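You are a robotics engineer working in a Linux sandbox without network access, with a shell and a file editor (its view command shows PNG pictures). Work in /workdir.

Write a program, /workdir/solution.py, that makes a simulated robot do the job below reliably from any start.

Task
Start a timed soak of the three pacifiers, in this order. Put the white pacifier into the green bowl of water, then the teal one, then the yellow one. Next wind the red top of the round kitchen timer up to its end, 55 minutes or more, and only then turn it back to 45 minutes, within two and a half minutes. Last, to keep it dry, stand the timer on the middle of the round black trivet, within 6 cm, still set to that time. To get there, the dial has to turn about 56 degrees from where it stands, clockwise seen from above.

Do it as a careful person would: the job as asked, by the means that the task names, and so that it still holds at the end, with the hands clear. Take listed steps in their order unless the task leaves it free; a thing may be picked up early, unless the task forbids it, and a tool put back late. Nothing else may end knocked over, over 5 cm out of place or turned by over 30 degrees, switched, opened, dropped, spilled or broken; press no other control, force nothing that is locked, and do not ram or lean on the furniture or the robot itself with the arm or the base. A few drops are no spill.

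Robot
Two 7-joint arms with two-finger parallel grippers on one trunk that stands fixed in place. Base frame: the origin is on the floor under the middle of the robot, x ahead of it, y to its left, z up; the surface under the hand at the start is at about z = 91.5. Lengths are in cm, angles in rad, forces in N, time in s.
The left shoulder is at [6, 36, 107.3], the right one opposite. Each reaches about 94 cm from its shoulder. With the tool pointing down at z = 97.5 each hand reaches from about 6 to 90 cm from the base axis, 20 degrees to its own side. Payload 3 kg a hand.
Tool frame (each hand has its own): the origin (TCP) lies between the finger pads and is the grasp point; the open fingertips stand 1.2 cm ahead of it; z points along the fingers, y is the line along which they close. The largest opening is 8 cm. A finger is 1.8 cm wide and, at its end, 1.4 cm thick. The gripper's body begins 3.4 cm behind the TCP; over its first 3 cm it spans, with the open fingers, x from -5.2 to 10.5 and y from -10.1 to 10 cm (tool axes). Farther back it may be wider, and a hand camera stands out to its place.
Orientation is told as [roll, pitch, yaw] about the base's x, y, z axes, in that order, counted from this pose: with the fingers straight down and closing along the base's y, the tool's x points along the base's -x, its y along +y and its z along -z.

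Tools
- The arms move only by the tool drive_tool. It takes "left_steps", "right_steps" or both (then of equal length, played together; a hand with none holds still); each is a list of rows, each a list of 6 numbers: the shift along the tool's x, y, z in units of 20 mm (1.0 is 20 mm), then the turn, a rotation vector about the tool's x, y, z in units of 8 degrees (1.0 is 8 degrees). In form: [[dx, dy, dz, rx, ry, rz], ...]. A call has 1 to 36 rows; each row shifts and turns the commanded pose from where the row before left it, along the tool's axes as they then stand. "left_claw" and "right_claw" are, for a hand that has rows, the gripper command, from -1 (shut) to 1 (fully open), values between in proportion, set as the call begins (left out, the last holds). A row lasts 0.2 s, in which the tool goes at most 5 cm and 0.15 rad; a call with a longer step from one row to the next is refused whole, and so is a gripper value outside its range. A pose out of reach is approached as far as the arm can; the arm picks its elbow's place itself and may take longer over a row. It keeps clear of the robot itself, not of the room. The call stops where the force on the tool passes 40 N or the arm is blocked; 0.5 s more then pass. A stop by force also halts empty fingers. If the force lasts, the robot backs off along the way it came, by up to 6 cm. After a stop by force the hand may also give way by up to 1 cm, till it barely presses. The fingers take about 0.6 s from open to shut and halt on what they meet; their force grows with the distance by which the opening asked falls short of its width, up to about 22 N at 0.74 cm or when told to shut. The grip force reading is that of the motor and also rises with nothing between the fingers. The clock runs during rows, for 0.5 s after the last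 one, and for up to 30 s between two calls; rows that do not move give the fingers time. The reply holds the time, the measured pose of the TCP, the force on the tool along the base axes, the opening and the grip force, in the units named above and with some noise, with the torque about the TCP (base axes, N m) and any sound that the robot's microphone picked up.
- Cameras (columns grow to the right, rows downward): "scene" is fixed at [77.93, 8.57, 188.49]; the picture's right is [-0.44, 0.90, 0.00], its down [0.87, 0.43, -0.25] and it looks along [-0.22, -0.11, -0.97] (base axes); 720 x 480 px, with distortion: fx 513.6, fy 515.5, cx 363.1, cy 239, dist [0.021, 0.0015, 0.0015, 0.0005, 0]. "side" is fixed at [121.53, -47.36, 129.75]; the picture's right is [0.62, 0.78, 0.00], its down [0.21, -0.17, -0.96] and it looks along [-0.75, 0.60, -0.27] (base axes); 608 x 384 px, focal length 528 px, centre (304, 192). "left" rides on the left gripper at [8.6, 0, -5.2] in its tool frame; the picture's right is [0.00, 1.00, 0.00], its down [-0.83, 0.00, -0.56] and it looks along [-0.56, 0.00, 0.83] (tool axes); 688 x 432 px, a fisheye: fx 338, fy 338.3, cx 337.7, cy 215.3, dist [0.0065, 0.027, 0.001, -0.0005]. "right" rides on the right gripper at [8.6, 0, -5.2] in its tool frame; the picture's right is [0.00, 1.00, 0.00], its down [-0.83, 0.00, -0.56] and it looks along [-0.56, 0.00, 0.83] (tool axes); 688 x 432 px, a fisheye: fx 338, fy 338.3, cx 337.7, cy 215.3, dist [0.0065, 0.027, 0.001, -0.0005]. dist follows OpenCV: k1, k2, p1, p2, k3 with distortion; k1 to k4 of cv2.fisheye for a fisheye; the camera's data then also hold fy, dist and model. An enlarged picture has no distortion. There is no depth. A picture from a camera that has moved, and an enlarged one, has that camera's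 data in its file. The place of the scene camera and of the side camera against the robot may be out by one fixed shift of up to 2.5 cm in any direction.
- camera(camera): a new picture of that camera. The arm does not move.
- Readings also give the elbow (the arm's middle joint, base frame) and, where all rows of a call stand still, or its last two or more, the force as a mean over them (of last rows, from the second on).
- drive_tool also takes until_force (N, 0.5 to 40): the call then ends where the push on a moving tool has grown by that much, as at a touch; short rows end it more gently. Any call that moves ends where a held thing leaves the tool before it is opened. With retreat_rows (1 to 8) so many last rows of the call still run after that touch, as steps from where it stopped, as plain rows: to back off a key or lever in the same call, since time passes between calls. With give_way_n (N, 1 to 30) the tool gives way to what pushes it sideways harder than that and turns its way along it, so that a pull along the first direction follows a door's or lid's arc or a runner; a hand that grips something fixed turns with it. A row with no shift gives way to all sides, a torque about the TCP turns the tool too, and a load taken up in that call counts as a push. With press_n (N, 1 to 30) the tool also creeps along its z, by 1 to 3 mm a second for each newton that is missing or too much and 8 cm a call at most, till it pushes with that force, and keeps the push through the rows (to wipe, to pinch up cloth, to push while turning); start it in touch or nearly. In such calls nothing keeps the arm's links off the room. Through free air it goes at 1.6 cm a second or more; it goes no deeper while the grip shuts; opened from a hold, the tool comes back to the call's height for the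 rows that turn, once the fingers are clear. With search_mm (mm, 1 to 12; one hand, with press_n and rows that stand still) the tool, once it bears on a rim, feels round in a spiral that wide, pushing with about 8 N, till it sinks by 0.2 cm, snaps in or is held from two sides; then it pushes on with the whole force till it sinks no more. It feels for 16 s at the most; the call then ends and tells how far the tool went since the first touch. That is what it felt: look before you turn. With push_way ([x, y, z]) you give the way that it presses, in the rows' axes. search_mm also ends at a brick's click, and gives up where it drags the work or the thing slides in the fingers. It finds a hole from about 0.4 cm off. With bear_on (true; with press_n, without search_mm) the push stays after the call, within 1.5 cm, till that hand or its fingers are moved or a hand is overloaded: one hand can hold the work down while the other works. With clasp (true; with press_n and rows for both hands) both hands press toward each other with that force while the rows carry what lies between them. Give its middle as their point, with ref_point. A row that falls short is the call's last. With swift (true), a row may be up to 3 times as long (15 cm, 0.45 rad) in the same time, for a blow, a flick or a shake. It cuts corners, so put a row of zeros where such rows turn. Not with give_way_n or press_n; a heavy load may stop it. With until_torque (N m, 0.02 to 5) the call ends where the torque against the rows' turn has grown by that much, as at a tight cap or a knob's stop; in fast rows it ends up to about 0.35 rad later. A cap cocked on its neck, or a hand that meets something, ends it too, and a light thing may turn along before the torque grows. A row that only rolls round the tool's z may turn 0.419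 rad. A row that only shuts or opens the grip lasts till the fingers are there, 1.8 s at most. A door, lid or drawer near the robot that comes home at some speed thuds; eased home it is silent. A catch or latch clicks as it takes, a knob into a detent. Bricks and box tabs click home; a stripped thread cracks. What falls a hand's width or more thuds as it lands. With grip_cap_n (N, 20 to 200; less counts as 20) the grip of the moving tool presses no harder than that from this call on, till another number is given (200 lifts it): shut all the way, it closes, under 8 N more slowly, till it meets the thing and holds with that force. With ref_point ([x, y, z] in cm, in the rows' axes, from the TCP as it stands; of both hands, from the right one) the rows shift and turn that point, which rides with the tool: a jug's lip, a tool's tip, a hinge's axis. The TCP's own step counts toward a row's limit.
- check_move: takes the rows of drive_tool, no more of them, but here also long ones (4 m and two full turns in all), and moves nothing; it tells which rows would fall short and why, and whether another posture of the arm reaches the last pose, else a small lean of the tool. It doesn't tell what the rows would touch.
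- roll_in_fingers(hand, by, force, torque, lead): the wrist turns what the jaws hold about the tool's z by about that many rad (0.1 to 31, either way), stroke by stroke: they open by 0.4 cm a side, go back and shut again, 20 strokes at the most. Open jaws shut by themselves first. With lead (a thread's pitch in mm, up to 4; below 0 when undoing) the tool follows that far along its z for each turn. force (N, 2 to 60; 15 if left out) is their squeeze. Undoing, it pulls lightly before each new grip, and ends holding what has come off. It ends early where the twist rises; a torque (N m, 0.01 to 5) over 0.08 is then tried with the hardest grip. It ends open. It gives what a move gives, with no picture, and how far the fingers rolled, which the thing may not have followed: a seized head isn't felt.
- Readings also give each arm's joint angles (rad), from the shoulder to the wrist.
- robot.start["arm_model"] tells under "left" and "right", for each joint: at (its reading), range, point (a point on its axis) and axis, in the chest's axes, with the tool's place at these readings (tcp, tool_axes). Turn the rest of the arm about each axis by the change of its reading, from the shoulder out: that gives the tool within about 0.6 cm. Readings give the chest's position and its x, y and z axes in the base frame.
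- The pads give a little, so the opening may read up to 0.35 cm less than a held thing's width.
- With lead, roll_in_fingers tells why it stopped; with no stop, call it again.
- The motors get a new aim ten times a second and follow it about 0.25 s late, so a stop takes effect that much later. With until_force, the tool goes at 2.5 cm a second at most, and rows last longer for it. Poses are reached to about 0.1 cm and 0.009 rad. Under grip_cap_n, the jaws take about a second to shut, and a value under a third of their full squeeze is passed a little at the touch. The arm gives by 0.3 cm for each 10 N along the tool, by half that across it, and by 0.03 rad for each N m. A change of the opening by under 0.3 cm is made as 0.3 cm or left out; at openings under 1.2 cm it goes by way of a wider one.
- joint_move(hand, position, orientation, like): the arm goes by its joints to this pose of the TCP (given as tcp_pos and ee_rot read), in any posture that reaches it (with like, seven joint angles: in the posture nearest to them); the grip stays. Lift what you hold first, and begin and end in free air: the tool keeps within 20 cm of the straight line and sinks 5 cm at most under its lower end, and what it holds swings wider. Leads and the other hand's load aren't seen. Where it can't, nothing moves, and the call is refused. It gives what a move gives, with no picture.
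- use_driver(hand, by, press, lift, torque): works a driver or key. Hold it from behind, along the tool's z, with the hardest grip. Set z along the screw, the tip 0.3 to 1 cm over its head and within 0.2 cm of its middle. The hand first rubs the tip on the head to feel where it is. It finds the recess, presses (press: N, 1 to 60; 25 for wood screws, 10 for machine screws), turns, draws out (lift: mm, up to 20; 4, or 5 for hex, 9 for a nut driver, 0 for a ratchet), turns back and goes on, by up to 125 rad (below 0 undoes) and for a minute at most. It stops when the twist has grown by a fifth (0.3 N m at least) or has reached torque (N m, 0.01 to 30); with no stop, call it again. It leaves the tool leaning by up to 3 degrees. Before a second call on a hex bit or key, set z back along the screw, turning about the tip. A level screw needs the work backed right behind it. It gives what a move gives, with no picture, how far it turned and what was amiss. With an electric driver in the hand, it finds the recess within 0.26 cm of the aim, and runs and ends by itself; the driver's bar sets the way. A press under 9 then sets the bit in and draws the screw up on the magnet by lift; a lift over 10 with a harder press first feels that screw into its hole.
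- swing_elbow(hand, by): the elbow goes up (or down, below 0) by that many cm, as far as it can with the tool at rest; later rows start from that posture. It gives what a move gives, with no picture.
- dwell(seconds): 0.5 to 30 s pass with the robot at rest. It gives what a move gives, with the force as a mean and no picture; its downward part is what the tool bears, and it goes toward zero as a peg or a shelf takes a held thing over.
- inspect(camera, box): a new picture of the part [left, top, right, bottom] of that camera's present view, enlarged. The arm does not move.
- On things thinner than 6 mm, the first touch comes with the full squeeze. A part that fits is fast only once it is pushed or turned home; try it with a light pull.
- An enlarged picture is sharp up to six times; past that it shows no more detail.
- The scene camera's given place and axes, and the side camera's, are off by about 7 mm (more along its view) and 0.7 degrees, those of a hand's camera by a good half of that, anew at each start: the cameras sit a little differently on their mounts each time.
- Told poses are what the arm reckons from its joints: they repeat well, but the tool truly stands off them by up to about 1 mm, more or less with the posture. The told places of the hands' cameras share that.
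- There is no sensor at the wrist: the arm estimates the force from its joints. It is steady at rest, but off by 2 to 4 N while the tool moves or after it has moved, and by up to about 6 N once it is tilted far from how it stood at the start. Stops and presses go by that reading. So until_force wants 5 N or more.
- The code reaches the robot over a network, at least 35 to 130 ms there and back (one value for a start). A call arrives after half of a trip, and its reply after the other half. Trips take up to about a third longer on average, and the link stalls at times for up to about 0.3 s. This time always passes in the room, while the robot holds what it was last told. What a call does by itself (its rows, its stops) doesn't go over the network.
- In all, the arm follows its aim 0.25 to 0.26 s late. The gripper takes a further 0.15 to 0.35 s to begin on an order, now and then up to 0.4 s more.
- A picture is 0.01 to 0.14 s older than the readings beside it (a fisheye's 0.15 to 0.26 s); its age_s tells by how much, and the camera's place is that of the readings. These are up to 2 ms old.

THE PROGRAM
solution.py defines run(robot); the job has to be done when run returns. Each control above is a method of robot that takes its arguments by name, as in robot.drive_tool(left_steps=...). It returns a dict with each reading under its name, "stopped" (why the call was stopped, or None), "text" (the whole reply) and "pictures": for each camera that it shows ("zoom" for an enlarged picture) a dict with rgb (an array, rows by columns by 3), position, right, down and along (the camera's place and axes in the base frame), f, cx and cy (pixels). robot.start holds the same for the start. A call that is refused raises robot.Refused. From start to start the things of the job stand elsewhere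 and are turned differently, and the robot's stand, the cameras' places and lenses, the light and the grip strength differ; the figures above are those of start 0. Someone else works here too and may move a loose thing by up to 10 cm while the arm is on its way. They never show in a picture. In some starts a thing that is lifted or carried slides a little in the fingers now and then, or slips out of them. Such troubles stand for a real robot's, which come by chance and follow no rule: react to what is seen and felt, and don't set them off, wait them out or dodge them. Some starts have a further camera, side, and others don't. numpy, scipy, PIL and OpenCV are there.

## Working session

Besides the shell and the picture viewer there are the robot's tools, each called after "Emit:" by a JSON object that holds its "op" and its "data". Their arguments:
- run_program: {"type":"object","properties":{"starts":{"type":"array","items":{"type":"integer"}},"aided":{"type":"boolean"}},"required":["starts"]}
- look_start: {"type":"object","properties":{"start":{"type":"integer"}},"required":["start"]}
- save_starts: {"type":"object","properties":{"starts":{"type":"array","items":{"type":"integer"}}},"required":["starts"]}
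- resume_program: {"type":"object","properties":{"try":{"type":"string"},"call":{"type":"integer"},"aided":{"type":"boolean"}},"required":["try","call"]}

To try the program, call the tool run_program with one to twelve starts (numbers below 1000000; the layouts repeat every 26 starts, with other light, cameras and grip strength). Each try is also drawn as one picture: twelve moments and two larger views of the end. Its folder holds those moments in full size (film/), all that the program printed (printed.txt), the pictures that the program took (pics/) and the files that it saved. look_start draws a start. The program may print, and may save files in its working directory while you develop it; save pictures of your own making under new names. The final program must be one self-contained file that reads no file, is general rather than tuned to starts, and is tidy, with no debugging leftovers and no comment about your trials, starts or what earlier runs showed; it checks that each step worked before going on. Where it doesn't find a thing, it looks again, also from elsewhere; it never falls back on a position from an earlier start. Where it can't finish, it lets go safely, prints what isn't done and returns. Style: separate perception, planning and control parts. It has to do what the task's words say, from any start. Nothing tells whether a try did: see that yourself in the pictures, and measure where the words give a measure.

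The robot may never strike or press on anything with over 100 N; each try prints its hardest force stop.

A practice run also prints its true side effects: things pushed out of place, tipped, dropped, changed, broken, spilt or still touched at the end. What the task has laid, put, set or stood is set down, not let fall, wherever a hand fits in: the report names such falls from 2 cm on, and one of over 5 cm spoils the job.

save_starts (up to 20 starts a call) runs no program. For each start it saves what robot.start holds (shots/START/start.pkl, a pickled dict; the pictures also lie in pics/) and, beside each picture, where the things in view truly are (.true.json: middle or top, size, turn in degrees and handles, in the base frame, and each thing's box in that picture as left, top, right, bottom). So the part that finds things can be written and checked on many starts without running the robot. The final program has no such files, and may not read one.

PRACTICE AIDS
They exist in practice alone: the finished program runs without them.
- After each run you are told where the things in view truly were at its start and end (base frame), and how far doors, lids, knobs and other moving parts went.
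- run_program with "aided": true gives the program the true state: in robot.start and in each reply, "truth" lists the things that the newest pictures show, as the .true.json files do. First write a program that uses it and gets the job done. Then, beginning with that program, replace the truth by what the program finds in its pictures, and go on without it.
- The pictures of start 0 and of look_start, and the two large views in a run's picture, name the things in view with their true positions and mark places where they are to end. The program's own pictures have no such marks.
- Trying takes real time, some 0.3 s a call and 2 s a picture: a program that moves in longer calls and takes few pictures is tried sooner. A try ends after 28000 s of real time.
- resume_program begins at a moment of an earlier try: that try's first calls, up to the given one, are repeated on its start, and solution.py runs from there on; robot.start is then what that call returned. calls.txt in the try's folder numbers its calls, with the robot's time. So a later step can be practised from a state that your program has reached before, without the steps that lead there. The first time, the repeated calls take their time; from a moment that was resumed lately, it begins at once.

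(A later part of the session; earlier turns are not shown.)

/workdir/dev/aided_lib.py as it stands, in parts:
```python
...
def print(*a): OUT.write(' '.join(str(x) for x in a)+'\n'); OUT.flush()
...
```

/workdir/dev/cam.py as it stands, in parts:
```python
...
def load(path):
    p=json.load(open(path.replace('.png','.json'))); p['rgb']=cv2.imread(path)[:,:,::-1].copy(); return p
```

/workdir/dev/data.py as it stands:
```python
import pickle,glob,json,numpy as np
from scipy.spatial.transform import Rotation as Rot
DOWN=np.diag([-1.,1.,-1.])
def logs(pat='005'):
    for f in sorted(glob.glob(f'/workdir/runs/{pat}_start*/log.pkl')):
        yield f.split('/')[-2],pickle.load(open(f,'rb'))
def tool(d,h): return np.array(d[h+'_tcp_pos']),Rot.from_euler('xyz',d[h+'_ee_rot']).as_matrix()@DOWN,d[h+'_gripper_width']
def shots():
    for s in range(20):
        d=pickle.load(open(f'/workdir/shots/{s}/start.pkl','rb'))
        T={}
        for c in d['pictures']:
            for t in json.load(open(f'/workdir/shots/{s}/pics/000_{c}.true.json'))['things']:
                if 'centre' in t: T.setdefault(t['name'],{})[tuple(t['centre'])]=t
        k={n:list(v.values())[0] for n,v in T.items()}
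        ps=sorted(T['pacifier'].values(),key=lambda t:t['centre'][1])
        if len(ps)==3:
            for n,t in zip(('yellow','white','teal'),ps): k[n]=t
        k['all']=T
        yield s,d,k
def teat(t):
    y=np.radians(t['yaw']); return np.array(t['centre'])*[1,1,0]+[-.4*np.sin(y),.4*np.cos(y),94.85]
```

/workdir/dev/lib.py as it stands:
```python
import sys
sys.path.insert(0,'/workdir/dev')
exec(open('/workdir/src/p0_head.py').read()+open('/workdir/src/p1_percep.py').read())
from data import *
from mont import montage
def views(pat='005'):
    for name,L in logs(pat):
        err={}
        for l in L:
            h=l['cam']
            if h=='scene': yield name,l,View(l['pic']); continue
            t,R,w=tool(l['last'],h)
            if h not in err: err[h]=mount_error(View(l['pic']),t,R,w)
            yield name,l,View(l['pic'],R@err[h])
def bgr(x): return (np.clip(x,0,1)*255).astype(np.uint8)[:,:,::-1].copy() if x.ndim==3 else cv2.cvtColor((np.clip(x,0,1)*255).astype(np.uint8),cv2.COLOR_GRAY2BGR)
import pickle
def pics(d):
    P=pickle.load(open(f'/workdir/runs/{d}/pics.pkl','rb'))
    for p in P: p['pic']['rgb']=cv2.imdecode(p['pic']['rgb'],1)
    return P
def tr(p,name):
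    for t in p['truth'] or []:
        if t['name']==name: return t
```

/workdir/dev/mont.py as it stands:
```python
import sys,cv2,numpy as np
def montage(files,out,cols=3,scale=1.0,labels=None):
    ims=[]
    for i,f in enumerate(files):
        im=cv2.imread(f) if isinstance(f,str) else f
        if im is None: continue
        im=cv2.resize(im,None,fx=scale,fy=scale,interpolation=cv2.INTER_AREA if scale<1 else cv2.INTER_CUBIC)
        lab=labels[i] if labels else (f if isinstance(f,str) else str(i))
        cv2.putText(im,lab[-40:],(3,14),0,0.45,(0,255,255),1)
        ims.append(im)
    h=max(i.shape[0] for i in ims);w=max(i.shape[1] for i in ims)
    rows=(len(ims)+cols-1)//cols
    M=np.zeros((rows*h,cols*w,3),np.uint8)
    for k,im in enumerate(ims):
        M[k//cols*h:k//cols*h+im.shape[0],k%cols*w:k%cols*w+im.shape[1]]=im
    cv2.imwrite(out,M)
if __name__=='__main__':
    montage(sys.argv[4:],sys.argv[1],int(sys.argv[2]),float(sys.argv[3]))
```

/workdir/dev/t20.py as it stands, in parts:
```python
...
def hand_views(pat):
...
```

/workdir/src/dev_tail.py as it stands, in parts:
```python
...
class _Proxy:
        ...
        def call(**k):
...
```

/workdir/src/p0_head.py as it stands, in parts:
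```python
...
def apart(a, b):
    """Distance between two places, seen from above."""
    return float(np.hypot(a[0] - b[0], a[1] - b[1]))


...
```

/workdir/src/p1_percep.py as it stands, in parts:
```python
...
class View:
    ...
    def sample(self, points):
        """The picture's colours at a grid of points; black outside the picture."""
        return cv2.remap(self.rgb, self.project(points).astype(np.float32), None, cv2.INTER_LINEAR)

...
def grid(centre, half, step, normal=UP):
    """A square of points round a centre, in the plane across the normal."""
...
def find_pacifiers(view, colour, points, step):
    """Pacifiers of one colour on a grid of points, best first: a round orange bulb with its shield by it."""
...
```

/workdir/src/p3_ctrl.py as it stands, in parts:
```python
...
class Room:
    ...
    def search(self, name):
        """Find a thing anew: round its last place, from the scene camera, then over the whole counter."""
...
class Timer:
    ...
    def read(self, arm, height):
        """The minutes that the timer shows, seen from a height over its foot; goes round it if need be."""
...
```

```bash
cd /workdir/dev && python3 ev2.py 014 2>&1 | cut -c1-170
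```

```text
== /014_start28
4.4 wh p 1 t 0 [60.0, -18.4] off 0.8 rb 22.5 w4 <r 95.34] y3.44 l0.20>  dz -0.1 0.88 True ['0.88']
33.9 wh p 4 t 0 [70.9, -19.2] off 0.8 rb 12.8 w4 <r 95.34] y3.40 l0.20>  dz -0.0 0.82 True ['0.82']
63.4 wh p 9 t 0 [58.0, -9.2] off 1.3 rb 24.2 w4 <r 95.34] y3.59 l0.20>  dz 0.0 0.88 True ['0.86']
89.9 wh p 12 t 118 [76.8, -26.4] off 0.7 rb 12.9 w8 <r 93.26] y3.53 l0.35>  dz 3.2 None False 
105.0 wh p 15 t 118 [76.8, -26.4] off 0.4 rb 12.6 w8 <r 93.05] y1.70 l0.00> NONE None None False 
125.2 wh p 20 t 118 [76.8, -26.4] off 1.2 rb 12.1 w4 <r 95.34] y3.03 l0.20>  dz 0.5 0.00 False 
146.0 wh p 23 t 118 [77.1, -25.2] off 0.9 rb 10.7 w8 <r 93.05] y1.20 l0.00>  dz -0.0 3.00 True 
250.1 wh p 42 t 118 [59.9, -18.1] off 1.1 rb 23.4 w8 <r 93.14] y3.47 l0.15>  dz -0.0 2.96 True ['2.96']
277.1 wh p 46 t 118 [62.2, -9.8] off 0.9 rb 20.7 w8 <r 93.17] y1.76 l-0.20>  dz 0.0 2.06 True ['2.04']
314.5 wh p 53 t 67 [66.5, -5.7] off 1.3 rb 17.0 w8 <r 93.17] y-0.33 l0.20> NONE None None False 
337.8 wh p 57 t 67 [66.5, -5.7] off 0.8 rb 18.9 w8 <r 94.59] y-0.83 l0.15> NONE None None False 
399.1 wh p 67 t 0 [58.0, -28.4] off 3.2 rb 24.8 w4 <r 95.34] y1.23 l0.20> NONE None None False 
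444.8 wh p 76 t 67 [66.5, -5.7] off 2.0 rb 18.5 w4 <r 95.34] y2.28 l0.20>  dz 0.4 0.00 False 
501.4 wh p 85 t 67 [67.3, -5.1] off 0.7 rb 18.6 w8 <r 94.62] y3.09 l-0.20>  None None False ['UNFINISHED the white pacifier could not be put into the bowl']
556.4 te p 97 t 0 [76.0, -3.4] off 0.7 rb 12.5 w4 <r 95.34] y3.04 l0.20>  dz -0.0 0.82 True ['0.82']
581.2 te p 100 t 67 [82.6, 2.3] off 0.5 rb 17.9 w8 <r 93.32] y3.87 l0.45>  dz 4.9 None False 
595.9 te p 103 t 67 [82.6, 2.3] off 0.5 rb 17.9 w8 <r 93.41] y2.82 l0.60>  dz 4.8 None False 
610.9 te p 106 t 67 [82.6, 2.3] off 1.4 rb 16.4 w4 <r 95.30] y3.32 l0.45>  dz 0.8 None False 
624.0 te p 108 t 67 [82.6, 2.3] off 0.5 rb 17.8 w8 <r 93.32] y3.87 l0.45>  dz 4.9 None False 
638.0 te p 111 t 67 [82.6, 2.3] off 0.5 rb 17.9 w8 <r 93.41] y2.82 l0.60>  dz 4.8 None False 
653.4 te p 114 t 67 [82.6, 2.3] off 1.4 rb 16.4 w4 <r 95.30] y3.32 l0.45>  dz 0.8 None False 
666.5 te p 116 t 67 [82.6, 2.3] off 0.4 rb 17.8 w8 <r 93.32] y3.87 l0.45>  dz 4.9 None False 
680.8 te p 119 t 67 [82.6, 2.3] off 0.5 rb 17.9 w8 <r 93.41] y2.82 l0.60>  dz 4.8 None False 
695.9 te p 122 t 67 [82.6, 2.3] off 1.4 rb 16.4 w4 <r 95.30] y3.32 l0.45>  dz 0.8 None False 
709.0 te p 124 t 67 [82.6, 2.3] off 0.5 rb 17.9 w8 <r 93.32] y3.87 l0.45>  dz 4.9 None False 
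723.3 te p 127 t 67 [82.6, 2.3] off 0.6 rb 17.9 w8 <r 93.41] y2.82 l0.60>  dz 4.8 None False 
738.6 te p 130 t 67 [82.6, 2.3] off 1.4 rb 16.4 w4 <r 95.30] y3.32 l0.45>  dz 0.7 None False 
751.8 te p 132 t 67 [82.6, 2.3] off 0.5 rb 17.9 w8 <r 93.32] y3.87 l0.45>  dz 4.9 None False ['UNFINISHED the teal pacifier could not be put into the bowl']
765.8 ye p 135 t 0 [58.0, -28.4] off 0.8 rb 27.9 w4 <r 95.34] y3.27 l0.20>  dz -0.0 0.82 True ['0.82']
792.4 ye p 138 t 0 [70.4, -17.9] off 0.5 rb 12.3 w4 <r 95.34] y3.41 l0.20>  dz 7.7 None False 
802.1 ye p 140 t 0 [70.4, -17.9] off 0.5 rb 12.3 w4 <r 95.34] y2.88 l0.20>  dz 8.8 None False 
811.2 ye p 142 t 0 [70.4, -17.9] off 0.5 rb 12.3 w8 <r 93.05] y0.79 l0.00>  dz 13.2 None False 
828.0 ye p 145 t 0 [70.4, -17.9] off 0.4 rb 12.3 w4 <r 95.33] y2.36 l0.30>  dz 11.1 None False 
Traceback (most recent call last):
  File "/workdir/dev/ev2.py", line 9, in <module>
    aim=np.array(g[-1][0].split(),float)
                 ~^^^^
IndexError: list index out of range
```

```bash
cd /workdir && sed -n '/^765.8 >> _pick/,$p' runs/014_start28/log.txt | cut -c1-200 | grep -v 'find timer\|mount_err' | head -70
```

```text
765.8 >> _pick yellow
765.8 plan_grasp right [58.09 -29.20 94.80] (4.00, 2.10) () -> <r [57.98 -29.22 95.34] y3.27 l0.20>
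   pic135 call478 right  pac[67.3, -5.1, 93.7]t67 pac[82.6, 2.3, 93.7]t67
771.0 find bowl [82.22 -14.95 97.10] 12 -> ()
771.0 sight_pacifier yellow [58.09 -29.20 94.80] 5.00 -> S([58.07 -28.10 94.80] m[58.42 -28.07 93.20] 0.81 0.89)
776.0 move r <r [57.96 -28.11 95.34] y3.27 l0.20> 1.00 touch=8 -> True at <r [58.01 -28.10 95.30] y3.28 l0.20> w3.97
777.2 grip r 2.10 -> 2.08
778.5 grip r 0 -> 0.82
780.3 _pick yellow -> True
   pic136 call484 right  pac[67.3, -5.1, 93.7]t67 pac[82.6, 2.3, 93.7]t67
   HELD 0.82
   CARRIED 0.82
783.5 grip r 2.82 -> 2.81
784.8 grip r 0 -> 0.00
   DROPPED
784.8 >> _release_in_bowl r
788.5 move r <r [82.22 -12.55 102.50] y3.44 l0.20> 2.50 None -> False at <r [68.82 -19.85 102.20] y3.39 l0.60> w0.0
788.5 _release_in_bowl r -> False
788.5 >> _lies_in_bowl yellow False
790.2 move r <r [68.82 -19.85 113.50] y3.39 l0.60> 3.30 -> False at <r [68.60 -19.93 103.75] y3.38 l0.62> w0.0
792.4 move r <r [82.22 -14.95 113.50] y3.41 l0.45> 3.30 8.00 -> False at <r [69.03 -19.74 103.99] y3.39 l0.63> w8.0
   pic137 call494 right  pac[67.3, -5.1, 93.7]t67 pac[82.6, 2.3, 93.7]t67
792.4 find bowl [82.22 -14.95 97.10] 15 -> (([82.02 -15.25 97.10], 0.67))
792.4 bowl_holds [82.02 -15.25 97.10] yellow -> False
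792.4 find yellow [82.02 -15.25 97.10] 25 -> (([70.31 -18.37 94.80], 0.94))
792.4 _lies_in_bowl yellow False -> False
792.4 >> _pick yellow
792.4 plan_grasp right [70.31 -18.37 94.80] (4.00, 2.10) () -> <r [70.20 -18.40 95.34] y3.41 l0.20>
795.0 move r <r [70.20 -18.40 103.50] y3.41 l0.20> 3.30 4.00 -> False at <r [68.90 -19.68 103.82] y3.40 l0.63> w3.99
   pic138 call497 right  pac[67.3, -5.1, 93.7]t67 pac[82.6, 2.3, 93.7]t67
795.0 find bowl [82.02 -15.25 97.10] 12 -> (([81.98 -15.30 97.10], 0.67))
795.0 sight_pacifier yellow [70.31 -18.37 94.80] 5.00 -> S([70.29 -18.40 94.80] m[70.41 -18.39 93.20] 0.93 1.00)
797.0 move r <r [70.19 -18.43 102.50] y3.41 l0.20> -> False at <r [68.84 -19.72 103.68] y3.40 l0.63> w3.99
798.8 move r <r [70.19 -18.43 95.34] y3.41 l0.20> 1.00 touch=8 -> False at <r [68.73 -19.67 103.04] y3.40 l0.62> w3.99
798.8 _pick yellow -> False
798.8 >> search yellow
800.5 move r <r [68.73 -19.67 113.50] y3.40 l0.62> 3.30 -> False at <r [68.55 -19.78 104.70] y3.39 l0.64> w3.99
802.1 move r <r [70.29 -18.40 113.50] y3.41 l0.45> 3.30 None -> False at <r [68.49 -19.72 105.02] y3.39 l0.65> w3.99
   pic139 call506 right  pac[67.3, -5.1, 93.7]t67 pac[82.6, 2.3, 93.7]t67
802.1 find yellow [70.29 -18.40 94.80] 20 -> (([70.31 -18.35 94.80], 0.93))
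802.1 >> _pick yellow
802.1 plan_grasp right [70.31 -18.35 94.80] (4.00, 2.10) (<r [70.19 -18.43 95.34] y3.41 l0.20>) -> <r [70.20 -18.33 95.34] y2.88 l0.20>
804.2 move r <r [70.20 -18.33 105.02] y2.88 l0.20> 3.30 4.00 -> False at <r [68.41 -19.68 104.77] y3.37 l0.64> w3.99
   pic140 call509 right  pac[67.3, -5.1, 93.7]t67 pac[82.6, 2.3, 93.7]t67
804.2 find bowl [81.98 -15.30 97.10] 12 -> (([81.97 -15.22 97.10], 0.68))
804.2 sight_pacifier yellow [70.31 -18.35 94.80] 5.00 -> S([70.29 -18.33 94.80] m[70.38 -18.35 93.20] 0.94 1.00)
806.1 move r <r [70.18 -18.30 102.50] y2.88 l0.20> -> False at <r [68.35 -19.69 104.50] y3.34 l0.64> w3.99
807.8 move r <r [70.18 -18.30 95.34] y2.88 l0.20> 1.00 touch=8 -> False at <r [68.34 -19.66 104.18] y3.34 l0.63> w3.99
807.8 _pick yellow -> False
807.8 >> search yellow
809.5 move r <r [68.34 -19.66 113.50] y3.34 l0.63> 3.30 -> False at <r [68.07 -19.70 106.14] y3.34 l0.66> w3.99
811.2 move r <r [70.29 -18.33 113.50] y3.41 l0.45> 3.30 None -> False at <r [68.09 -19.69 106.45] y3.34 l0.66> w3.99
   pic141 call518 right  pac[67.3, -5.1, 93.7]t67 pac[82.6, 2.3, 93.7]t67
811.2 find yellow [70.29 -18.33 94.80] 20 -> (([70.31 -18.34 94.80], 0.94))
811.2 >> _pick yellow
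811.2 plan_grasp right [70.31 -18.34 94.80] (4.00, 2.10) (<r [70.19 -18.43 95.34] y3.41 l0.20>, <r [70.18 -18.30 95.34] y2.88 l0.20>) -> <r [70.20 -18.22 95.33] y2.36 l0.30>
813.3 move r <r [70.20 -18.22 106.45] y2.36 l0.30> 3.30 4.00 -> False at <r [68.00 -19.74 106.46] y3.33 l0.66> w3.99
   pic142 call521 right  pac[67.3, -5.1, 93.7]t67 pac[82.6, 2.3, 93.7]t67
813.3 find bowl [81.97 -15.22 97.10] 12 -> (([81.97 -15.26 97.10], 0.77))
813.3 sight_pacifier yellow [70.31 -18.34 94.80] 5.00 -> S([70.29 -18.37 94.80] m[70.34 -18.38 93.20] 0.94 1.00)
813.3 plan_grasp right [70.34 -18.38 93.20] (8.00, 5.40) (<r [70.19 -18.43 95.34] y3.41 l0.20>, <r [70.18 -18.30 95.34] y2.88 l0.20>) -> <r [70.34 -18.38 93.05] y0.79 l0.00>
817.7 move r <r [70.34 -18.38 106.46] y0.79 l0.00> 3.30 8.00 -> False at <r [67.90 -19.73 106.40] y3.28 l0.66> w8.0
   pic143 call526 right  pac[67.3, -5.1, 93.7]t67 pac[82.6, 2.3, 93.7]t67
817.7 find bowl [81.97 -15.26 97.10] 12 -> (([81.97 -15.22 97.10], 0.77))
817.7 sight_pacifier yellow [70.29 -18.37 94.80] 5.00 -> S([70.30 -18.34 94.80] m[70.33 -18.36 93.20] 0.94 1.00)
821.3 move r <r [70.33 -18.36 102.50] y0.79 l0.00> -> False at <r [67.89 -19.71 106.35] y3.26 l0.66> w8.0
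824.7 move r <r [70.33 -18.36 93.05] y0.79 l0.00> 1.00 touch=8 -> False at <r [67.87 -19.70 106.24] y3.24 l0.66> w8.0
824.7 _pick yellow -> False
824.7 >> search yellow
826.4 move r <r [67.87 -19.70 113.50] y3.24 l0.66> 3.30 -> False at <r [67.79 -19.75 106.46] y3.24 l0.67> w8.0
```

```bash
cd /workdir/dev && for s in 3 34 41; do python3 ev2.py 014 $s 2>&1 | cut -c1-150; done
```

```text
== s/014_start3
5.0 wh p 1 t 0 [65.0, -8.4] off 0.4 rb 18.0 w4 <r 95.34] y3.58 l0.20>  dz 0.0 0.92 True ['0.92']
36.0 wh p 6 t 0 [70.1, -0.9] off 0.5 rb 14.3 w4 <r 95.34] y3.89 l0.20>  dz 0.1 0.84 True ['0.81']
56.8 wh p 9 t 110 [78.3, -0.4] off 0.9 rb 8.1 w8 <r 93.47] y2.28 l0.70>  dz 4.1 None False 
76.4 wh p 14 t 110 [78.3, -0.4] off 1.4 rb 7.6 w8 <r 93.47] y2.27 l0.70>  None None False 
92.0 wh p 19 t 110 [78.3, -0.4] off 1.4 rb 9.8 w4 <r 95.33] y2.82 l0.30>  dz 3.0 None False 
105.1 wh p 21 t 110 [78.3, -0.4] off 0.8 rb 8.5 w8 <r 94.22] y-0.60 l-0.20>  dz 4.1 None False 
131.2 wh p 24 t 110 [78.3, -0.4] off 0.9 rb 8.6 w8 <r 93.26] y-1.38 l0.35>  dz 5.2 None False 
159.7 wh p 27 t 110 [78.3, -0.4] off 1.5 rb 9.8 w4 <r 95.33] y3.61 l0.25>  dz 3.1 None False 
168.2 wh p 29 t 110 [78.3, -0.4] off 1.2 rb 7.8 w8 <r 93.93] y2.27 l0.55>  None None False 
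182.2 wh p 34 t 110 [78.3, -0.4] off 1.5 rb 7.4 w8 <r 94.43] y-1.39 l0.55>  dz 3.1 None False 
210.6 wh p 37 t 110 [78.3, -0.4] off 1.5 rb 9.8 w4 <r 95.33] y2.82 l0.30>  dz 3.0 None False 
223.5 wh p 39 t 110 [78.3, -0.4] off 1.2 rb 8.1 w8 <r 93.72] y1.23 l-0.20> NONE None None False 
245.1 wh p 43 t 110 [78.3, -0.4] off 1.2 rb 8.2 w8 <r 94.62] y-0.07 l-0.20>  dz 0.2 1.57 True ['1.27']
288.3 wh p 48 t 110 [71.6, -12.0] off 1.1 rb 8.9 w8 <r 94.65] y1.67 l0.25>  dz 0.0 0.92 True ['True -> True']
320.7 te p 54 t 0 [81.0, 6.6] off 0.4 rb 16.1 w4 <r 95.30] y3.66 l0.45>  dz 0.0 0.92 True ['0.92', 'UNFINISHED the teal pacifier was not found']
381.4 ye p 66 t 0 [63.0, -18.4] off 0.4 rb 16.3 w4 <r 95.34] y3.44 l0.20>  dz -0.0 0.89 True ['0.89']
407.5 ye p 71 t 118 [72.7, -11.1] off 1.7 rb 11.0 w4 <r 95.34] y2.17 l0.20> NONE None None False 
417.0 ye p 73 t 118 [72.7, -11.1] off 1.3 rb 11.0 w4 <r 95.34] y1.65 l0.15> NONE None None False 
428.0 ye p 75 t 118 [72.7, -11.1] off 1.4 rb 11.0 w4 <l 95.33] y-4.02 l0.30> NONE None None False 
472.1 ye p 84 t 118 [72.7, -11.1] off 1.6 rb 11.1 w4 <r 95.34] y-0.71 l0.20> NONE None None False ['UNFINISHED the yellow pacifier was not found']
== /014_start34
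5.0 wh p 1 t 0 [65.0, -13.4] off 1.0 rb 23.0 w4 <r 95.34] y3.50 l0.20>  dz 0.1 1.03 True ['0.95']
35.8 wh p 5 t 0 [73.5, -2.5] off 0.7 rb 17.3 w4 <r 95.34] y2.82 l0.20>  dz 0.0 1.00 True ['0.92']
57.5 wh p 8 t 0 [74.4, -9.3] off 1.1 rb 14.3 w4 <r 95.34] y3.52 l0.20>  dz -0.1 1.00 True ['0.89']
80.7 wh p 12 t 116 [78.2, -18.1] off 1.8 rb 9.4 w4 <r 95.34] y3.66 l0.20>  dz 0.1 0.00 False 
95.2 wh p 14 t 116 [78.2, -18.1] off 1.5 rb 9.4 w4 <r 95.35] y0.51 l0.05> NONE None None False 
111.0 wh p 16 t 116 [78.2, -18.1] off 2.0 rb 8.9 w8 <r 93.72] y3.65 l0.20>  dz 0.0 0.92 True ['True -> True']
145.7 te p 23 t 0 [81.0, 1.6] off 0.8 rb 14.8 w4 <r 95.33] y3.60 l0.30>  dz 0.1 1.00 True ['0.97']
166.6 te p 26 t 0 [80.8, 12.2] off 0.9 rb 26.1 w4 <r 95.25] y3.72 l0.60>  dz -0.0 1.00 True ['0.95']
195.6 te p 31 t 116 [87.8, 1.1] off 0.1 rb 14.0 w8 <r 94.92] y3.57 l0.70>  dz 0.8 None False 
214.4 te p 34 t 116 [87.8, 1.1] off 0.2 rb 14.1 w8 <r 94.98] y3.04 l0.80>  dz 3.3 None False 
230.4 te p 37 t 116 [87.8, 1.1] off 1.6 rb 15.2 w4 <r 95.24] y3.58 l0.65>  dz 1.2 None False 
242.6 te p 39 t 116 [87.8, 1.1] off 0.2 rb 14.0 w8 <r 94.98] y3.04 l0.80> NONE None None False 
251.1 te p 42 t 116 [87.8, 1.1] off 0.2 rb 14.2 w8 <l 93.53] y-3.80 l0.80>  dz 1.3 None False 
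280.9 te p 45 t 116 [87.8, 1.1] off 1.2 rb 15.0 w4 <r 95.24] y3.58 l0.65>  dz 1.3 None False 
300.8 te p 47 t 116 [87.9, 1.1] off 0.1 rb 14.1 w8 <r 94.98] y3.04 l0.80>  dz 2.4 None False 
316.0 te p 50 t 116 [87.9, 1.1] off 0.2 rb 14.1 w8 <l 93.53] y-3.80 l0.80>  dz 1.2 None False 
342.6 te p 53 t 116 [87.9, 1.1] off 1.2 rb 14.9 w4 <r 95.24] y3.58 l0.65>  dz 1.3 None False 
362.2 te p 55 t 116 [87.9, 1.1] off 0.1 rb 14.1 w8 <r 94.98] y3.04 l0.80>  dz 2.3 None False 
376.7 te p 58 t 116 [87.9, 1.1] off 0.2 rb 14.0 w8 <l 93.99] y-3.80 l0.65>  dz 0.0 2.40 True ['2.13']
408.7 te p 62 t 94 [71.7, 12.1] off 1.0 rb 28.2 w8 <r 94.05] y-1.20 l0.75>  dz 0.7 None False ['UNFINISHED the teal pacifier could not be put into the
447.8 ye p 65 t 0 [63.0, -23.4] off 1.2 rb 26.4 w4 <r 95.34] y3.34 l0.20>  dz -0.0 0.92 True ['0.89']
470.3 ye p 68 t 0 [70.7, -17.3] off 0.4 rb 16.4 w4 <r 95.34] y3.42 l0.20>  dz 0.0 0.92 True ['0.84']
492.0 ye p 71 t 0 [71.2, -10.5] off 0.2 rb 15.3 w4 <r 95.34] y3.51 l0.20>  dz -0.1 1.00 True ['0.92']
520.5 ye p 76 t 118 [78.9, -25.5] off 0.2 rb 14.7 w8 <r 93.17] y3.54 l0.20>  dz 7.4 None False 
535.2 ye p 79 t 118 [78.9, -25.5] off 0.3 rb 14.7 w8 <r 93.17] y1.71 l0.20> NONE None None False 
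545.7 ye p 82 t 118 [78.9, -25.5] off 1.5 rb 13.3 w4 <r 95.34] y3.04 l0.20>  dz 1.0 None False 
555.4 ye p 84 t 118 [78.9, -25.5] off 0.3 rb 14.5 w8 <r 93.17] y1.19 l0.20>  None None False 
575.2 ye p 89 t 118 [78.9, -25.5] off 0.2 rb 14.5 w8 <r 93.11] y0.67 l0.10>  dz 7.4 None False 
595.3 ye p 92 t 118 [78.9, -25.5] off 1.5 rb 13.5 w4 <r 95.34] y2.52 l0.20>  dz 0.6 None False 
609.4 ye p 94 t 118 [78.9, -25.5] off 0.1 rb 14.6 w8 <r 93.17] y-1.43 l0.20>  dz 2.6 None False 
638.3 ye p 97 t 118 [78.9, -25.5] off 0.1 rb 14.7 w8 <r 93.78] y-0.90 l0.30>  dz 2.7 None False 
665.5 ye p 100 t 118 [78.9, -25.5] off 1.5 rb 13.4 w4 <r 95.34] y-0.10 l0.15>  dz 0.8 None False 
688.7 ye p 102 t 118 [78.9, -25.5] off 0.2 rb 14.8 w8 <r 93.17] y3.54 l0.20>  dz 7.4 None False 
699.5 ye p 105 t 118 [78.9, -25.5] off 0.3 rb 14.7 w8 <r 93.17] y1.71 l0.20> NONE None None False ['UNFINISHED the yellow pacifier could not be put in
== /014_start41
5.4 wh p 1 t 0 [60.0, -8.4] off 0.7 rb 11.3 w4 <r 95.34] y3.61 l0.20>  dz 0.0 0.90 True ['0.9']
33.0 wh p 4 t 118 [59.4, 0.1] off 0.0 rb 14.6 w8 <r 93.23] y3.47 l0.30>  dz -0.0 2.96 True ['limit', '2.96']
62.6 wh p 10 t 118 [61.8, -8.9] off 1.1 rb 9.9 w4 <r 95.34] y3.34 l0.20> NONE None None False 
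67.4 wh p 12 t 118 [61.8, -8.9] off 1.3 rb 10.5 w4 <r 95.34] y2.83 l0.20>  dz 0.9 None False 
81.3 wh p 14 t 118 [61.8, -8.9] off 1.2 rb 10.5 w4 <l 95.34] y-3.28 l0.20> NONE None None False 
103.7 wh p 17 t 118 [61.8, -8.9] off 0.6 rb 9.7 w8 <l 93.17] y-2.77 l0.20>  dz -0.0 2.87 True ['2.87']
135.4 wh p 22 t 118 [61.2, -4.9] off 1.1 rb 11.8 w4 <l 95.34] y-3.79 l0.20>  dz 0.5 0.00 False 
151.6 wh p 24 t 118 [61.0, -4.9] off 0.9 rb 12.0 w4 <l 95.34] y-3.27 l0.20>  dz 0.1 0.00 False ['limit']
168.0 wh p 26 t 118 [61.2, -4.9] off 0.1 rb 11.1 w8 <r 93.26] y3.39 l0.35>  dz -0.0 2.32 True ['True -> True']
208.2 te p 31 t 0 [76.0, 6.6] off 0.8 rb 15.6 w4 <r 95.33] y3.68 l0.25>  dz -0.1 0.90 True ['0.9']
230.8 te p 35 t 118 [73.1, 15.7] off 0.1 rb 23.7 w8 <l 93.17] y-3.43 l0.20>  dz 0.1 2.81 True ['2.81']
265.8 te p 39 t 0 [90.4, -5.5] off 0.3 rb 18.5 w4 <r 95.24] y3.48 l0.65>  dz -0.0 0.81 True ['0.81']
294.3 te p 42 t 0 [78.6, 3.9] off 0.5 rb 13.1 w4 <r 95.33] y3.64 l0.25>  dz -0.0 0.81 True ['True -> True']
317.4 ye p 46 t 0 [58.0, -18.4] off 0.6 rb 17.0 w4 <r 95.34] y3.47 l0.20>  dz -0.1 0.90 True ['0.9']
338.4 ye p 49 t 0 [62.4, 0.0] off 0.7 rb 13.2 w4 <r 95.34] y3.98 l0.20>  dz 0.0 0.81 True ['0.81']
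366.0 ye p 54 t 112 [66.1, -13.8] off 0.5 rb 8.4 w8 <r 93.20] y3.76 l0.25> NONE None None False 
385.1 ye p 58 t 112 [66.1, -13.8] off 0.4 rb 8.5 w8 <r 94.65] y0.62 l0.25>  dz 0.0 0.90 True ['limit', '0.93']
423.6 ye p 64 t 48 [65.8, -12.8] off 1.2 rb 7.8 w8 <r 93.17] y3.78 l0.20> NONE None None False 
454.3 ye p 71 t 48 [65.8, -12.8] off 1.2 rb 9.3 w4 <r 95.34] y0.88 l0.15> NONE None None False 
502.0 ye p 80 t 48 [65.8, -12.8] off 1.4 rb 9.8 w4 <l 95.34] y-2.53 l0.20> NONE None None False ['UNFINISHED the yellow pacifier was not found']
```

```bash
cd /workdir/dev && python3 - <<'E'
from lib import *
P=pics('014_start28')
for i in list(range(0,147,6))+[133,134,135,136,137,138,143,146]:
    if i>=len(P): continue
    l=P[i]['last']; print(i,P[i]['call'],l['right_tcp_pos'],l['right_joint angles'],l['right_elbow'])
import pickle
s=pickle.load(open('/workdir/shots/0/start.pkl','rb')) if __import__('os').path.exists('/workdir/shots/0/start.pkl') else None
if s:
  for j in s['arm_model']['right']['joints'] if isinstance(s['arm_model']['right'],dict) and 'joints' in s['arm_model']['right'] else [s['arm_model']['right']]: print(j)
E
ls /workdir/runs/014_start28; sed -n '484,496p' /workdir/runs/014_start28/calls.txt | cut -c1-250; tail -12 /workdir/runs/014_start28/calls.txt | cut -c1-250
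```

```text
0 3 [40.96, -38.16, 124.33] [0.058, -0.646, -0.082, 2.234, -0.049, 1.552, -0.005] [-6.38, -37.39, 137.5]
6 36 [82.11, -15.23, 113.59] [0.202, 0.517, 0.086, 1.328, -0.059, 0.846, -3.114] [28.1, -30.69, 130.7]
12 59 [76.36, -24.66, 103.48] [0.096, 0.436, 0.063, 1.614, 0.04, 0.899, -3.431] [26.7, -33.5, 132.49]
18 76 [77.13, -26.67, 103.46] [0.255, 0.581, -0.169, 1.339, 0.098, 1.236, -1.621] [29.69, -31.3, 129.31]
24 97 [78.02, -24.98, 103.63] [0.005, 0.627, 0.209, 1.264, -0.129, 1.265, -0.983] [31.1, -34.2, 128.19]
30 119 [80.13, -16.34, 94.19] [-0.035, 0.916, 0.499, 1.093, -0.419, 1.227, -2.967] [35.58, -33.11, 120.79]
36 137 [80.1, -16.44, 94.23] [-0.035, 0.911, 0.489, 1.1, -0.408, 1.222, -2.974] [35.49, -33.11, 120.9]
42 160 [61.57, -19.11, 103.5] [-0.339, 0.059, 0.639, 2.164, -0.054, 0.735, -3.101] [15.61, -34.21, 138.52]
48 182 [64.03, -10.63, 103.43] [-0.11, 0.367, 0.536, 1.728, 0.012, 1.148, -1.845] [24.31, -33.8, 134.28]
54 205 [66.17, -4.87, 103.57] [0.063, 0.773, 0.433, 1.103, 0.239, 1.676, 0.986] [33.2, -30.77, 124.71]
60 223 [41.07, -38.19, 124.14] [-0.719, -0.733, 0.435, 2.225, 0.29, 1.602, -1.88] [-3.4, -23.1, 135.79]
66 239 [41.03, -38.13, 124.28] [-0.646, -0.712, 0.391, 2.224, 0.253, 1.593, -1.841] [-4.02, -24.5, 136.21]
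72 255 [69.92, -34.98, 113.49] [-0.607, 0.035, 0.628, 2.021, -0.031, 0.642, -3.119] [15.1, -36.4, 138.7]
78 278 [40.94, -38.16, 124.18] [-2.149, 0.909, 2.503, 2.201, -0.489, 1.717, -1.014] [-1.31, -56.2, 132.01]
84 293 [41.0, -38.11, 124.26] [-2.302, 0.827, 2.573, 2.21, -0.408, 1.665, -1.115] [-3.1, -52.79, 133.78]
90 308 [40.96, -38.18, 124.12] [-2.304, 0.833, 2.571, 2.217, -0.408, 1.658, -1.11] [-3.19, -52.9, 133.71]
96 323 [40.96, -38.1, 124.37] [-1.138, -0.918, 0.644, 2.194, 0.503, 1.733, -2.122] [1.71, -14.81, 131.82]
102 351 [81.68, 0.55, 113.46] [-2.349, -0.88, 2.435, 0.871, 0.613, 1.091, -3.341] [29.69, -19.61, 122.62]
108 374 [83.37, 1.1, 103.45] [-2.484, -0.953, 2.686, 0.902, 0.592, 0.949, -3.637] [31.99, -20.5, 119.51]
114 396 [83.29, 1.23, 103.43] [-2.264, -1.072, 2.274, 0.892, 0.712, 0.981, -3.077] [30.2, -16.71, 117.7]
120 418 [82.33, 2.74, 103.49] [-2.154, -1.155, 2.129, 0.871, 0.503, 0.981, -2.409] [28.71, -14.21, 116.0]
126 444 [81.67, 0.44, 113.46] [-2.349, -0.876, 2.438, 0.876, 0.606, 1.087, -3.341] [29.69, -19.6, 122.72]
132 467 [83.44, 1.03, 103.37] [-2.473, -0.958, 2.665, 0.902, 0.611, 0.949, -3.641] [31.91, -20.3, 119.51]
138 497 [68.9, -19.68, 103.82] [-2.656, -0.464, 2.794, 1.51, -2.829, -0.576, -0.237] [26.0, -28.6, 132.09]
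144 539 [67.76, -19.76, 106.73] [-2.428, -0.419, 2.569, 1.552, -2.876, -0.572, -0.019] [23.49, -26.81, 133.3]
133 469 [82.44, 2.82, 103.6] [-2.445, -0.948, 2.665, 0.916, 0.611, 0.944, -3.648] [31.42, -19.7, 119.78]
134 475 [81.68, 0.5, 113.42] [-2.346, -0.885, 2.423, 0.866, 0.62, 1.098, -3.341] [29.69, -19.49, 122.5]
135 478 [57.99, -29.15, 103.54] [-1.873, 0.26, 2.023, 2.349, -0.361, 0.737, -2.878] [11.69, -42.6, 138.8]
136 484 [57.98, -28.16, 102.58] [-1.789, 0.257, 1.953, 2.356, -0.368, 0.712, -2.862] [12.41, -42.61, 138.61]
137 494 [69.03, -19.74, 103.99] [-2.66, -0.466, 2.798, 1.501, -2.833, -0.581, -0.236] [26.0, -28.7, 131.99]
138 497 [68.9, -19.68, 103.82] [-2.656, -0.464, 2.794, 1.51, -2.829, -0.576, -0.237] [26.0, -28.6, 132.09]
143 526 [67.9, -19.73, 106.4] [-2.492, -0.419, 2.63, 1.546, -2.852, -0.576, -0.089] [23.9, -27.5, 133.31]
146 551 [67.67, -19.74, 106.63] [-2.368, -0.433, 2.505, 1.557, -2.876, -0.571, 0.016] [23.21, -26.11, 133.2]
{'at': [0.10769, -0.00419, 0.09372, 1.53729, 0.00052, 1.6078, 0.20176], 'range': [[-2.86234, 2.86234], [-1.72788, 1.72788], [-2.86234, 2.86234], [0.10472, 3.03687], [-2.86234, 2.86234], [-0.57596, 3.12414], [-3.64774, 2.07694]], 'point': [[6.0, -36.0, 0.0], [6.0, -36.0, 0.0], [5.87, -36.01, 31.6], [13.95, -34.36, 31.63], [51.24, -26.74, 41.33], [51.24, -26.74, 41.33], [59.87, -24.98, 30.63]], 'axis': [[0.0, 0.0, 1.0], [-0.1075, 0.9942, 0.0], [-0.0041, -0.0004, 1.0], [-0.2001, 0.9798, -0.0004], [0.9791, 0.2, 0.0377], [-0.2001, 0.9798, 0.0001], [0.0006, 0.0002, -1.0]], 'slides': [False, False, False, False, False, False, False], 'tcp': [59.88, -24.98, 20.63], 'tool_axes': [[-1.0, 0.0002, -0.0006], [0.0002, 1.0, 0.0002], [0.0006, 0.0002, -1.0]]}
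calls.txt
film
film.png
log.txt
pics
pics.pkl
printed.txt
solution.py
484 780.4 s camera
485 782.3 s drive_tool
486 783.5 s drive_tool
487 784.8 s drive_tool
488 787.7 s drive_tool
489 788.5 s drive_tool
490 789.4 s drive_tool
491 790.2 s drive_tool
492 791.6 s drive_tool
493 792.4 s drive_tool
494 792.6 s camera
495 794.1 s drive_tool
496 795.0 s drive_tool
549 836.8 s drive_tool
550 837.7 s drive_tool
551 837.8 s camera
552 838.9 s drive_tool
553 839.7 s drive_tool
554 840.6 s drive_tool
555 841.4 s drive_tool
556 841.6 s camera
557 842.5 s drive_tool
558 843.4 s drive_tool
559 844.4 s drive_tool
560 845.3 s drive_tool
```

```bash
cd /workdir/dev && python3 - <<'E'
from lib import *
for run in ('014_start3',):
  P=pics(run); last=None
  for i,p in enumerate(P):
    b=tr(p,'cereal bowl')
    if b and (last is None or apart(b['centre'],last)>0.5): print(i,p['last']['time'],b['centre']); last=b['centre']
E
sed -n '/^245.1 >> _pick/,/^320.7/p' ../runs/014_start3/log.txt | cut -c1-170 | grep -v 'find timer\|mount_err' | head -60
```

```text
0 5.0 [83.1, -8.0, 94.3]
46 273.6 [78.3, -6.7, 99.6]
47 288.3 [68.5, -3.1, 94.3]
50 309.3 [68.2, -2.6, 94.3]
245.1 >> _pick white
245.1 plan_grasp right [78.83 0.96 94.80] (4.00, 2.10) (<r [78.80 -1.04 93.47] y2.28 l0.70>, <r [78.70 0.07 94.80] y2.27 l0.70>, <r [79.10 0.45 95.33] y2.82 l0.30>, <r [7
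   pic43 call157 right  pac[78.3, -0.4, 93.2]t110
248.1 find bowl [82.51 -8.02 97.10] 12 -> (([83.08 -7.78 97.10], 0.88))
248.1 sight_pacifier white [78.83 0.96 94.80] 5.00 -> S([79.40 1.10 94.80] m[77.87 -1.13 93.20] 0.59 0.90)
248.1 plan_grasp right [77.87 -1.13 93.20] (8.00, 5.40) (<r [78.80 -1.04 93.47] y2.28 l0.70>, <r [78.70 0.07 94.80] y2.27 l0.70>, <r [79.10 0.45 95.33] y2.82 l0.30>, <r [
   pic44 call160 right  pac[78.3, -0.4, 93.2]t110
256.4 find bowl [83.08 -7.78 97.10] 12 -> (([82.55 -7.43 97.10], 0.68))
256.4 sight_pacifier white [79.40 1.10 94.80] 5.00 -> S([77.11 1.34 94.80] m[79.45 -0.65 93.20] 0.88 0.88)
256.4 plan_grasp right [79.45 -0.65 93.20] (8.00, 5.40) (<r [78.80 -1.04 93.47] y2.28 l0.70>, <r [78.70 0.07 94.80] y2.27 l0.70>, <r [79.10 0.45 95.33] y2.82 l0.30>, <r [
   pic45 call162 right  pac[78.3, -0.4, 93.2]t110
258.5 find bowl [82.55 -7.43 97.10] 12 -> (([82.67 -7.58 97.10], 0.72))
258.5 sight_pacifier white [77.11 1.34 94.80] 5.00 -> S([77.12 0.61 94.80] m[78.17 -0.45 93.20] 0.82 0.83)
264.4 move r <r [78.17 -0.45 94.62] y-0.07 l-0.20> 1.00 touch=8 -> True at <r [78.20 -0.50 94.79] y-0.07 l-0.20> w7.99
265.6 grip r 5.40 -> 5.43
271.1 grip r 0 -> 1.57
273.6 _pick white -> True
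   pic46 call170 right  pac[78.8, 0.9, 100.9]t90
   HELD 1.3
   CARRIED 1.27
282.4 grip r 3.27 -> 3.27
283.6 grip r 0 -> 0.00
   DROPPED
283.6 >> _release_in_bowl r
285.4 _release_in_bowl r -> False
285.4 >> _lies_in_bowl white False
   pic47 call178 right  pac[71.6, -12.0, 93.2]t110
288.3 find bowl [82.67 -7.58 97.10] 15 -> (([69.04 -3.21 97.10], 0.72))
288.3 bowl_holds [69.04 -3.21 97.10] white -> False
288.3 find white [69.04 -3.21 97.10] 25 -> (([74.15 -11.69 94.80], 0.87), ([91.44 -31.54 94.80], 0.55), ([48.09 25.32 94.80], 0.33))
288.3 _lies_in_bowl white False -> False
288.3 >> _pick white
288.3 plan_grasp right [74.15 -11.69 94.80] (4.00, 2.10) () -> <r [74.09 -11.60 95.34] y2.17 l0.20>
   pic48 call181 right  pac[71.6, -12.0, 93.2]t110
293.0 find bowl [69.04 -3.21 97.10] 12 -> (([68.72 -3.71 97.10], 0.37))
293.0 sight_pacifier white [74.15 -11.69 94.80] 5.00 -> S([73.34 -12.96 94.80] m[70.50 -11.76 93.20] 0.89 0.89)
293.0 plan_grasp right [70.50 -11.76 93.20] (8.00, 5.40) () -> <r [70.50 -11.76 94.65] y1.67 l0.25>
   pic49 call183 right  pac[71.6, -12.0, 93.2]t110
295.1 find bowl [68.72 -3.71 97.10] 12 -> (([68.42 -3.56 97.10], 0.71))
295.1 sight_pacifier white [73.34 -12.96 94.80] 5.00 -> S([72.32 -13.00 94.80] m[70.55 -11.90 93.20] 0.89 0.89)
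300.0 move r <r [70.55 -11.90 94.65] y1.67 l0.25> 1.00 touch=8 -> True at <r [70.60 -11.87 94.65] y1.67 l0.25> w7.99
301.2 grip r 5.40 -> 5.40
302.7 grip r 0 -> 0.92
305.2 _pick white -> True
305.2 >> _release_in_bowl r
   pic50 call191 right  pac[67.8, -0.1, 100.9]t93
309.3 find bowl [68.42 -3.56 97.10] 15 -> (([68.27 -2.57 97.10], 0.72))
   pic51 call193 right  pac[67.6, 1.0, 100.8]t93
310.4 find bowl [68.27 -2.57 97.10] 15 -> (([68.21 -2.53 97.10], 0.64))
   STOP call 195 stopped in row 14 (right hand): the force on the tool changed by as mu [0.3, 2.4, -0.4] [1.8, -1.0, -0.3]
314.9 move r <r [68.21 -0.13 95.53] y3.66 l0.25> 0.50 touch=5 -> False at <r [68.21 -0.07 95.95] y3.66 l0.25> w0.89
   pic52 call196 right  pac[67.6, 1.0, 94.2]t93
314.9 find bowl [68.21 -2.53 97.10] 15 -> (([68.05 -2.44 97.10], 0.43))
315.9 grip r 2.29 -> 2.27
315.9 _release_in_bowl r -> True
315.9 >> _lies_in_bowl white True
   pic53 call201 right  pac[68.2, 0.1, 94.4]t67
320.7 find bowl [68.05 -2.44 97.10] 15 -> (([68.35 -2.54 97.10], 0.99))
```

```bash
cd /workdir/dev && cat t20.py t21.py t22.py | cut -c1-220
```

```text
from lib import *
import glob
def hand_views(pat):
    for d in sorted(glob.glob(f'/workdir/runs/{pat}_start*')):
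        d=d.split('/')[-1]; P=pics(d); err={}
        for i,p in enumerate(P):
            h=p['cam']
            if h not in('left','right'): continue
            t,R,w=tool(p['last'],h)
            if h not in err and w>3.5:
                e=mount_error(View(p['pic']),t,R,w)
                if e is not None: err[h]=e
            if h in err: yield d,i,p,View(p['pic'],R@err[h]),t,w
if __name__=='__main__':
    out=[]
    for d,i,p,v,t,w in hand_views('01[1]'):
        bowl=tr(p,'cereal bowl')
        for q in p['truth']:
            if q['name']=='pacifier' and q['tilt']>8 and q['centre'][2]<94.2 and t[2]>97.5:
                c=np.array(q['centre'])
                if apart(c,t)<20: out.append((d,i,q,v))
    print(len(out))
    ims=[];lab=[];last=None
    for d,i,q,v in out:
        key=(d,round(q['tilt']/10),round(q['centre'][0]/2),round(q['centre'][1]/2),tuple(np.round(v.origin/2)))
        if key in (last or []): continue
        last=(last or [])+[key]
        c=np.array(q['centre']); g=grid(c,5,0.05); im=bgr(v.sample(g)); cv2.circle(im,(100,100),3,(255,0,0),-1); ims.append(im); lab.append(f"{d[9:]} {i} t{q['tilt']} {v.origin[2]:.0f}")
    montage(ims[:60],'m1.png',10,0.9,lab); print(len(ims))
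from t20 import *
import re,collections
S=[]
for pat in ('009','010','011'):
  for d,i,p,v,t,w in hand_views(pat):
    if w<3.5 or t[2]<98: continue
    log=open(f'/workdir/runs/{d}/log.txt').read()
    m=re.search(rf'pic{i} call.*\n(?:.*(?:mount_error|find bowl|find timer).*\n)*[\d.]+ sight_pacifier (\w+)',log)
    if not m: continue
    col=m.group(1)
    qs=[q for q in p['truth'] if q['name']=='pacifier' and q['centre'][2]<94.2]
    q=min(qs,key=lambda q:apart(q['centre'],t))
    if apart(q['centre'],t)<6: S.append((d,i,col,q,v,t))
pickle.dump(S,open('S.pkl','wb')); print(len(S))
from lib import *
import collections
S=pickle.load(open('S.pkl','rb')); R=collections.defaultdict(list)
for d,i,col,q,v,t in S:
    c=np.array(q['centre']); near=at_height(c,COUNTER+(3.3 if q['tilt']<8 else 1.7))
    s=sight_pacifier(v,col,near,5.0)
    k=(col,round(q['tilt']/10)*10,'hi' if t[2]>101 else 'lo')
    R[k].append((np.nan,np.nan,np.nan) if s is None else (apart(s.bulb,s.middle),apart(s.middle,c),s.sharpness))
for k in sorted(R):
    a=np.array(R[k]); print(k,len(a),'none',np.isnan(a[:,0]).sum(),'bulb-middle',np.nanpercentile(a[:,0],[0,50,90,100]).round(2),'middle err',np.nanpercentile(a[:,1],[0,50,100]).round(2),'sharp',np.nanmin(a[:,2]).round(2
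```

```bash
cd /workdir/dev && cat > t27.py <<'E'
from t20 import *
import re
S=[]
for pat in ('011','013','014'):
  logs_={}
  for d,i,p,v,t,w in hand_views(pat):
    if w<3.5 or not 101<t[2]<106: continue
    log=logs_.setdefault(d,open(f'/workdir/runs/{d}/log.txt').read())
    m=re.search(rf'pic{i} call.*\n(?:.*(?:mount_error|find bowl|find timer).*\n)*[\d.]+ sight_pacifier (\w+) \[(.*?)\]',log)
    if not m: continue
    col=m.group(1); near=np.array(m.group(2).split(),float)
    qs=[q for q in p['truth'] if q['name']=='pacifier' and q['centre'][2]<94.2]
    if not qs: continue
    q=min(qs,key=lambda q:apart(q['centre'],t))
    if apart(q['centre'],t)<6: S.append((d,i,col,q,v,t,near))
print(len(S)); print(S[0][3])
pickle.dump(S,open('S2.pkl','wb'))
ims=[];lab=[]
for d,i,col,q,v,t,near in S:
    step=.07; f=find_pacifiers(v,col,grid(near,9,step,v.origin-near),step); f=[s for s in f if apart(s.middle,q['centre'])<3]
    s=f[0] if f else None
    bad=s is None or s.score<=.5 or s.sharpness<=.6 or (q['tilt']>20 and apart(s.bulb,s.middle)<=1)
    if bad:
        ims.append(bgr(v.sample(grid(near,6,.07,v.origin-near)))); lab.append(f"{d[2]}{d[9:]} {i} {col[0]} t{q['tilt']} "+('' if s is None else f"{s.score:.2f} {s.sharpness:.2f} {apart(s.bulb,s.middle):.1f}"))
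print(len(ims)); montage(ims[:40],'m1.png',8,1.1,lab)
E
python3 t27.py
```

```text
295
{'name': 'pacifier', 'centre': [60.0, -18.4, 93.5], 'size': [4.8, 4.4, 4.1], 'yaw': 0.0, 'tilt': 0, 'foot_top_z': [91.5, 95.6]}
55
```

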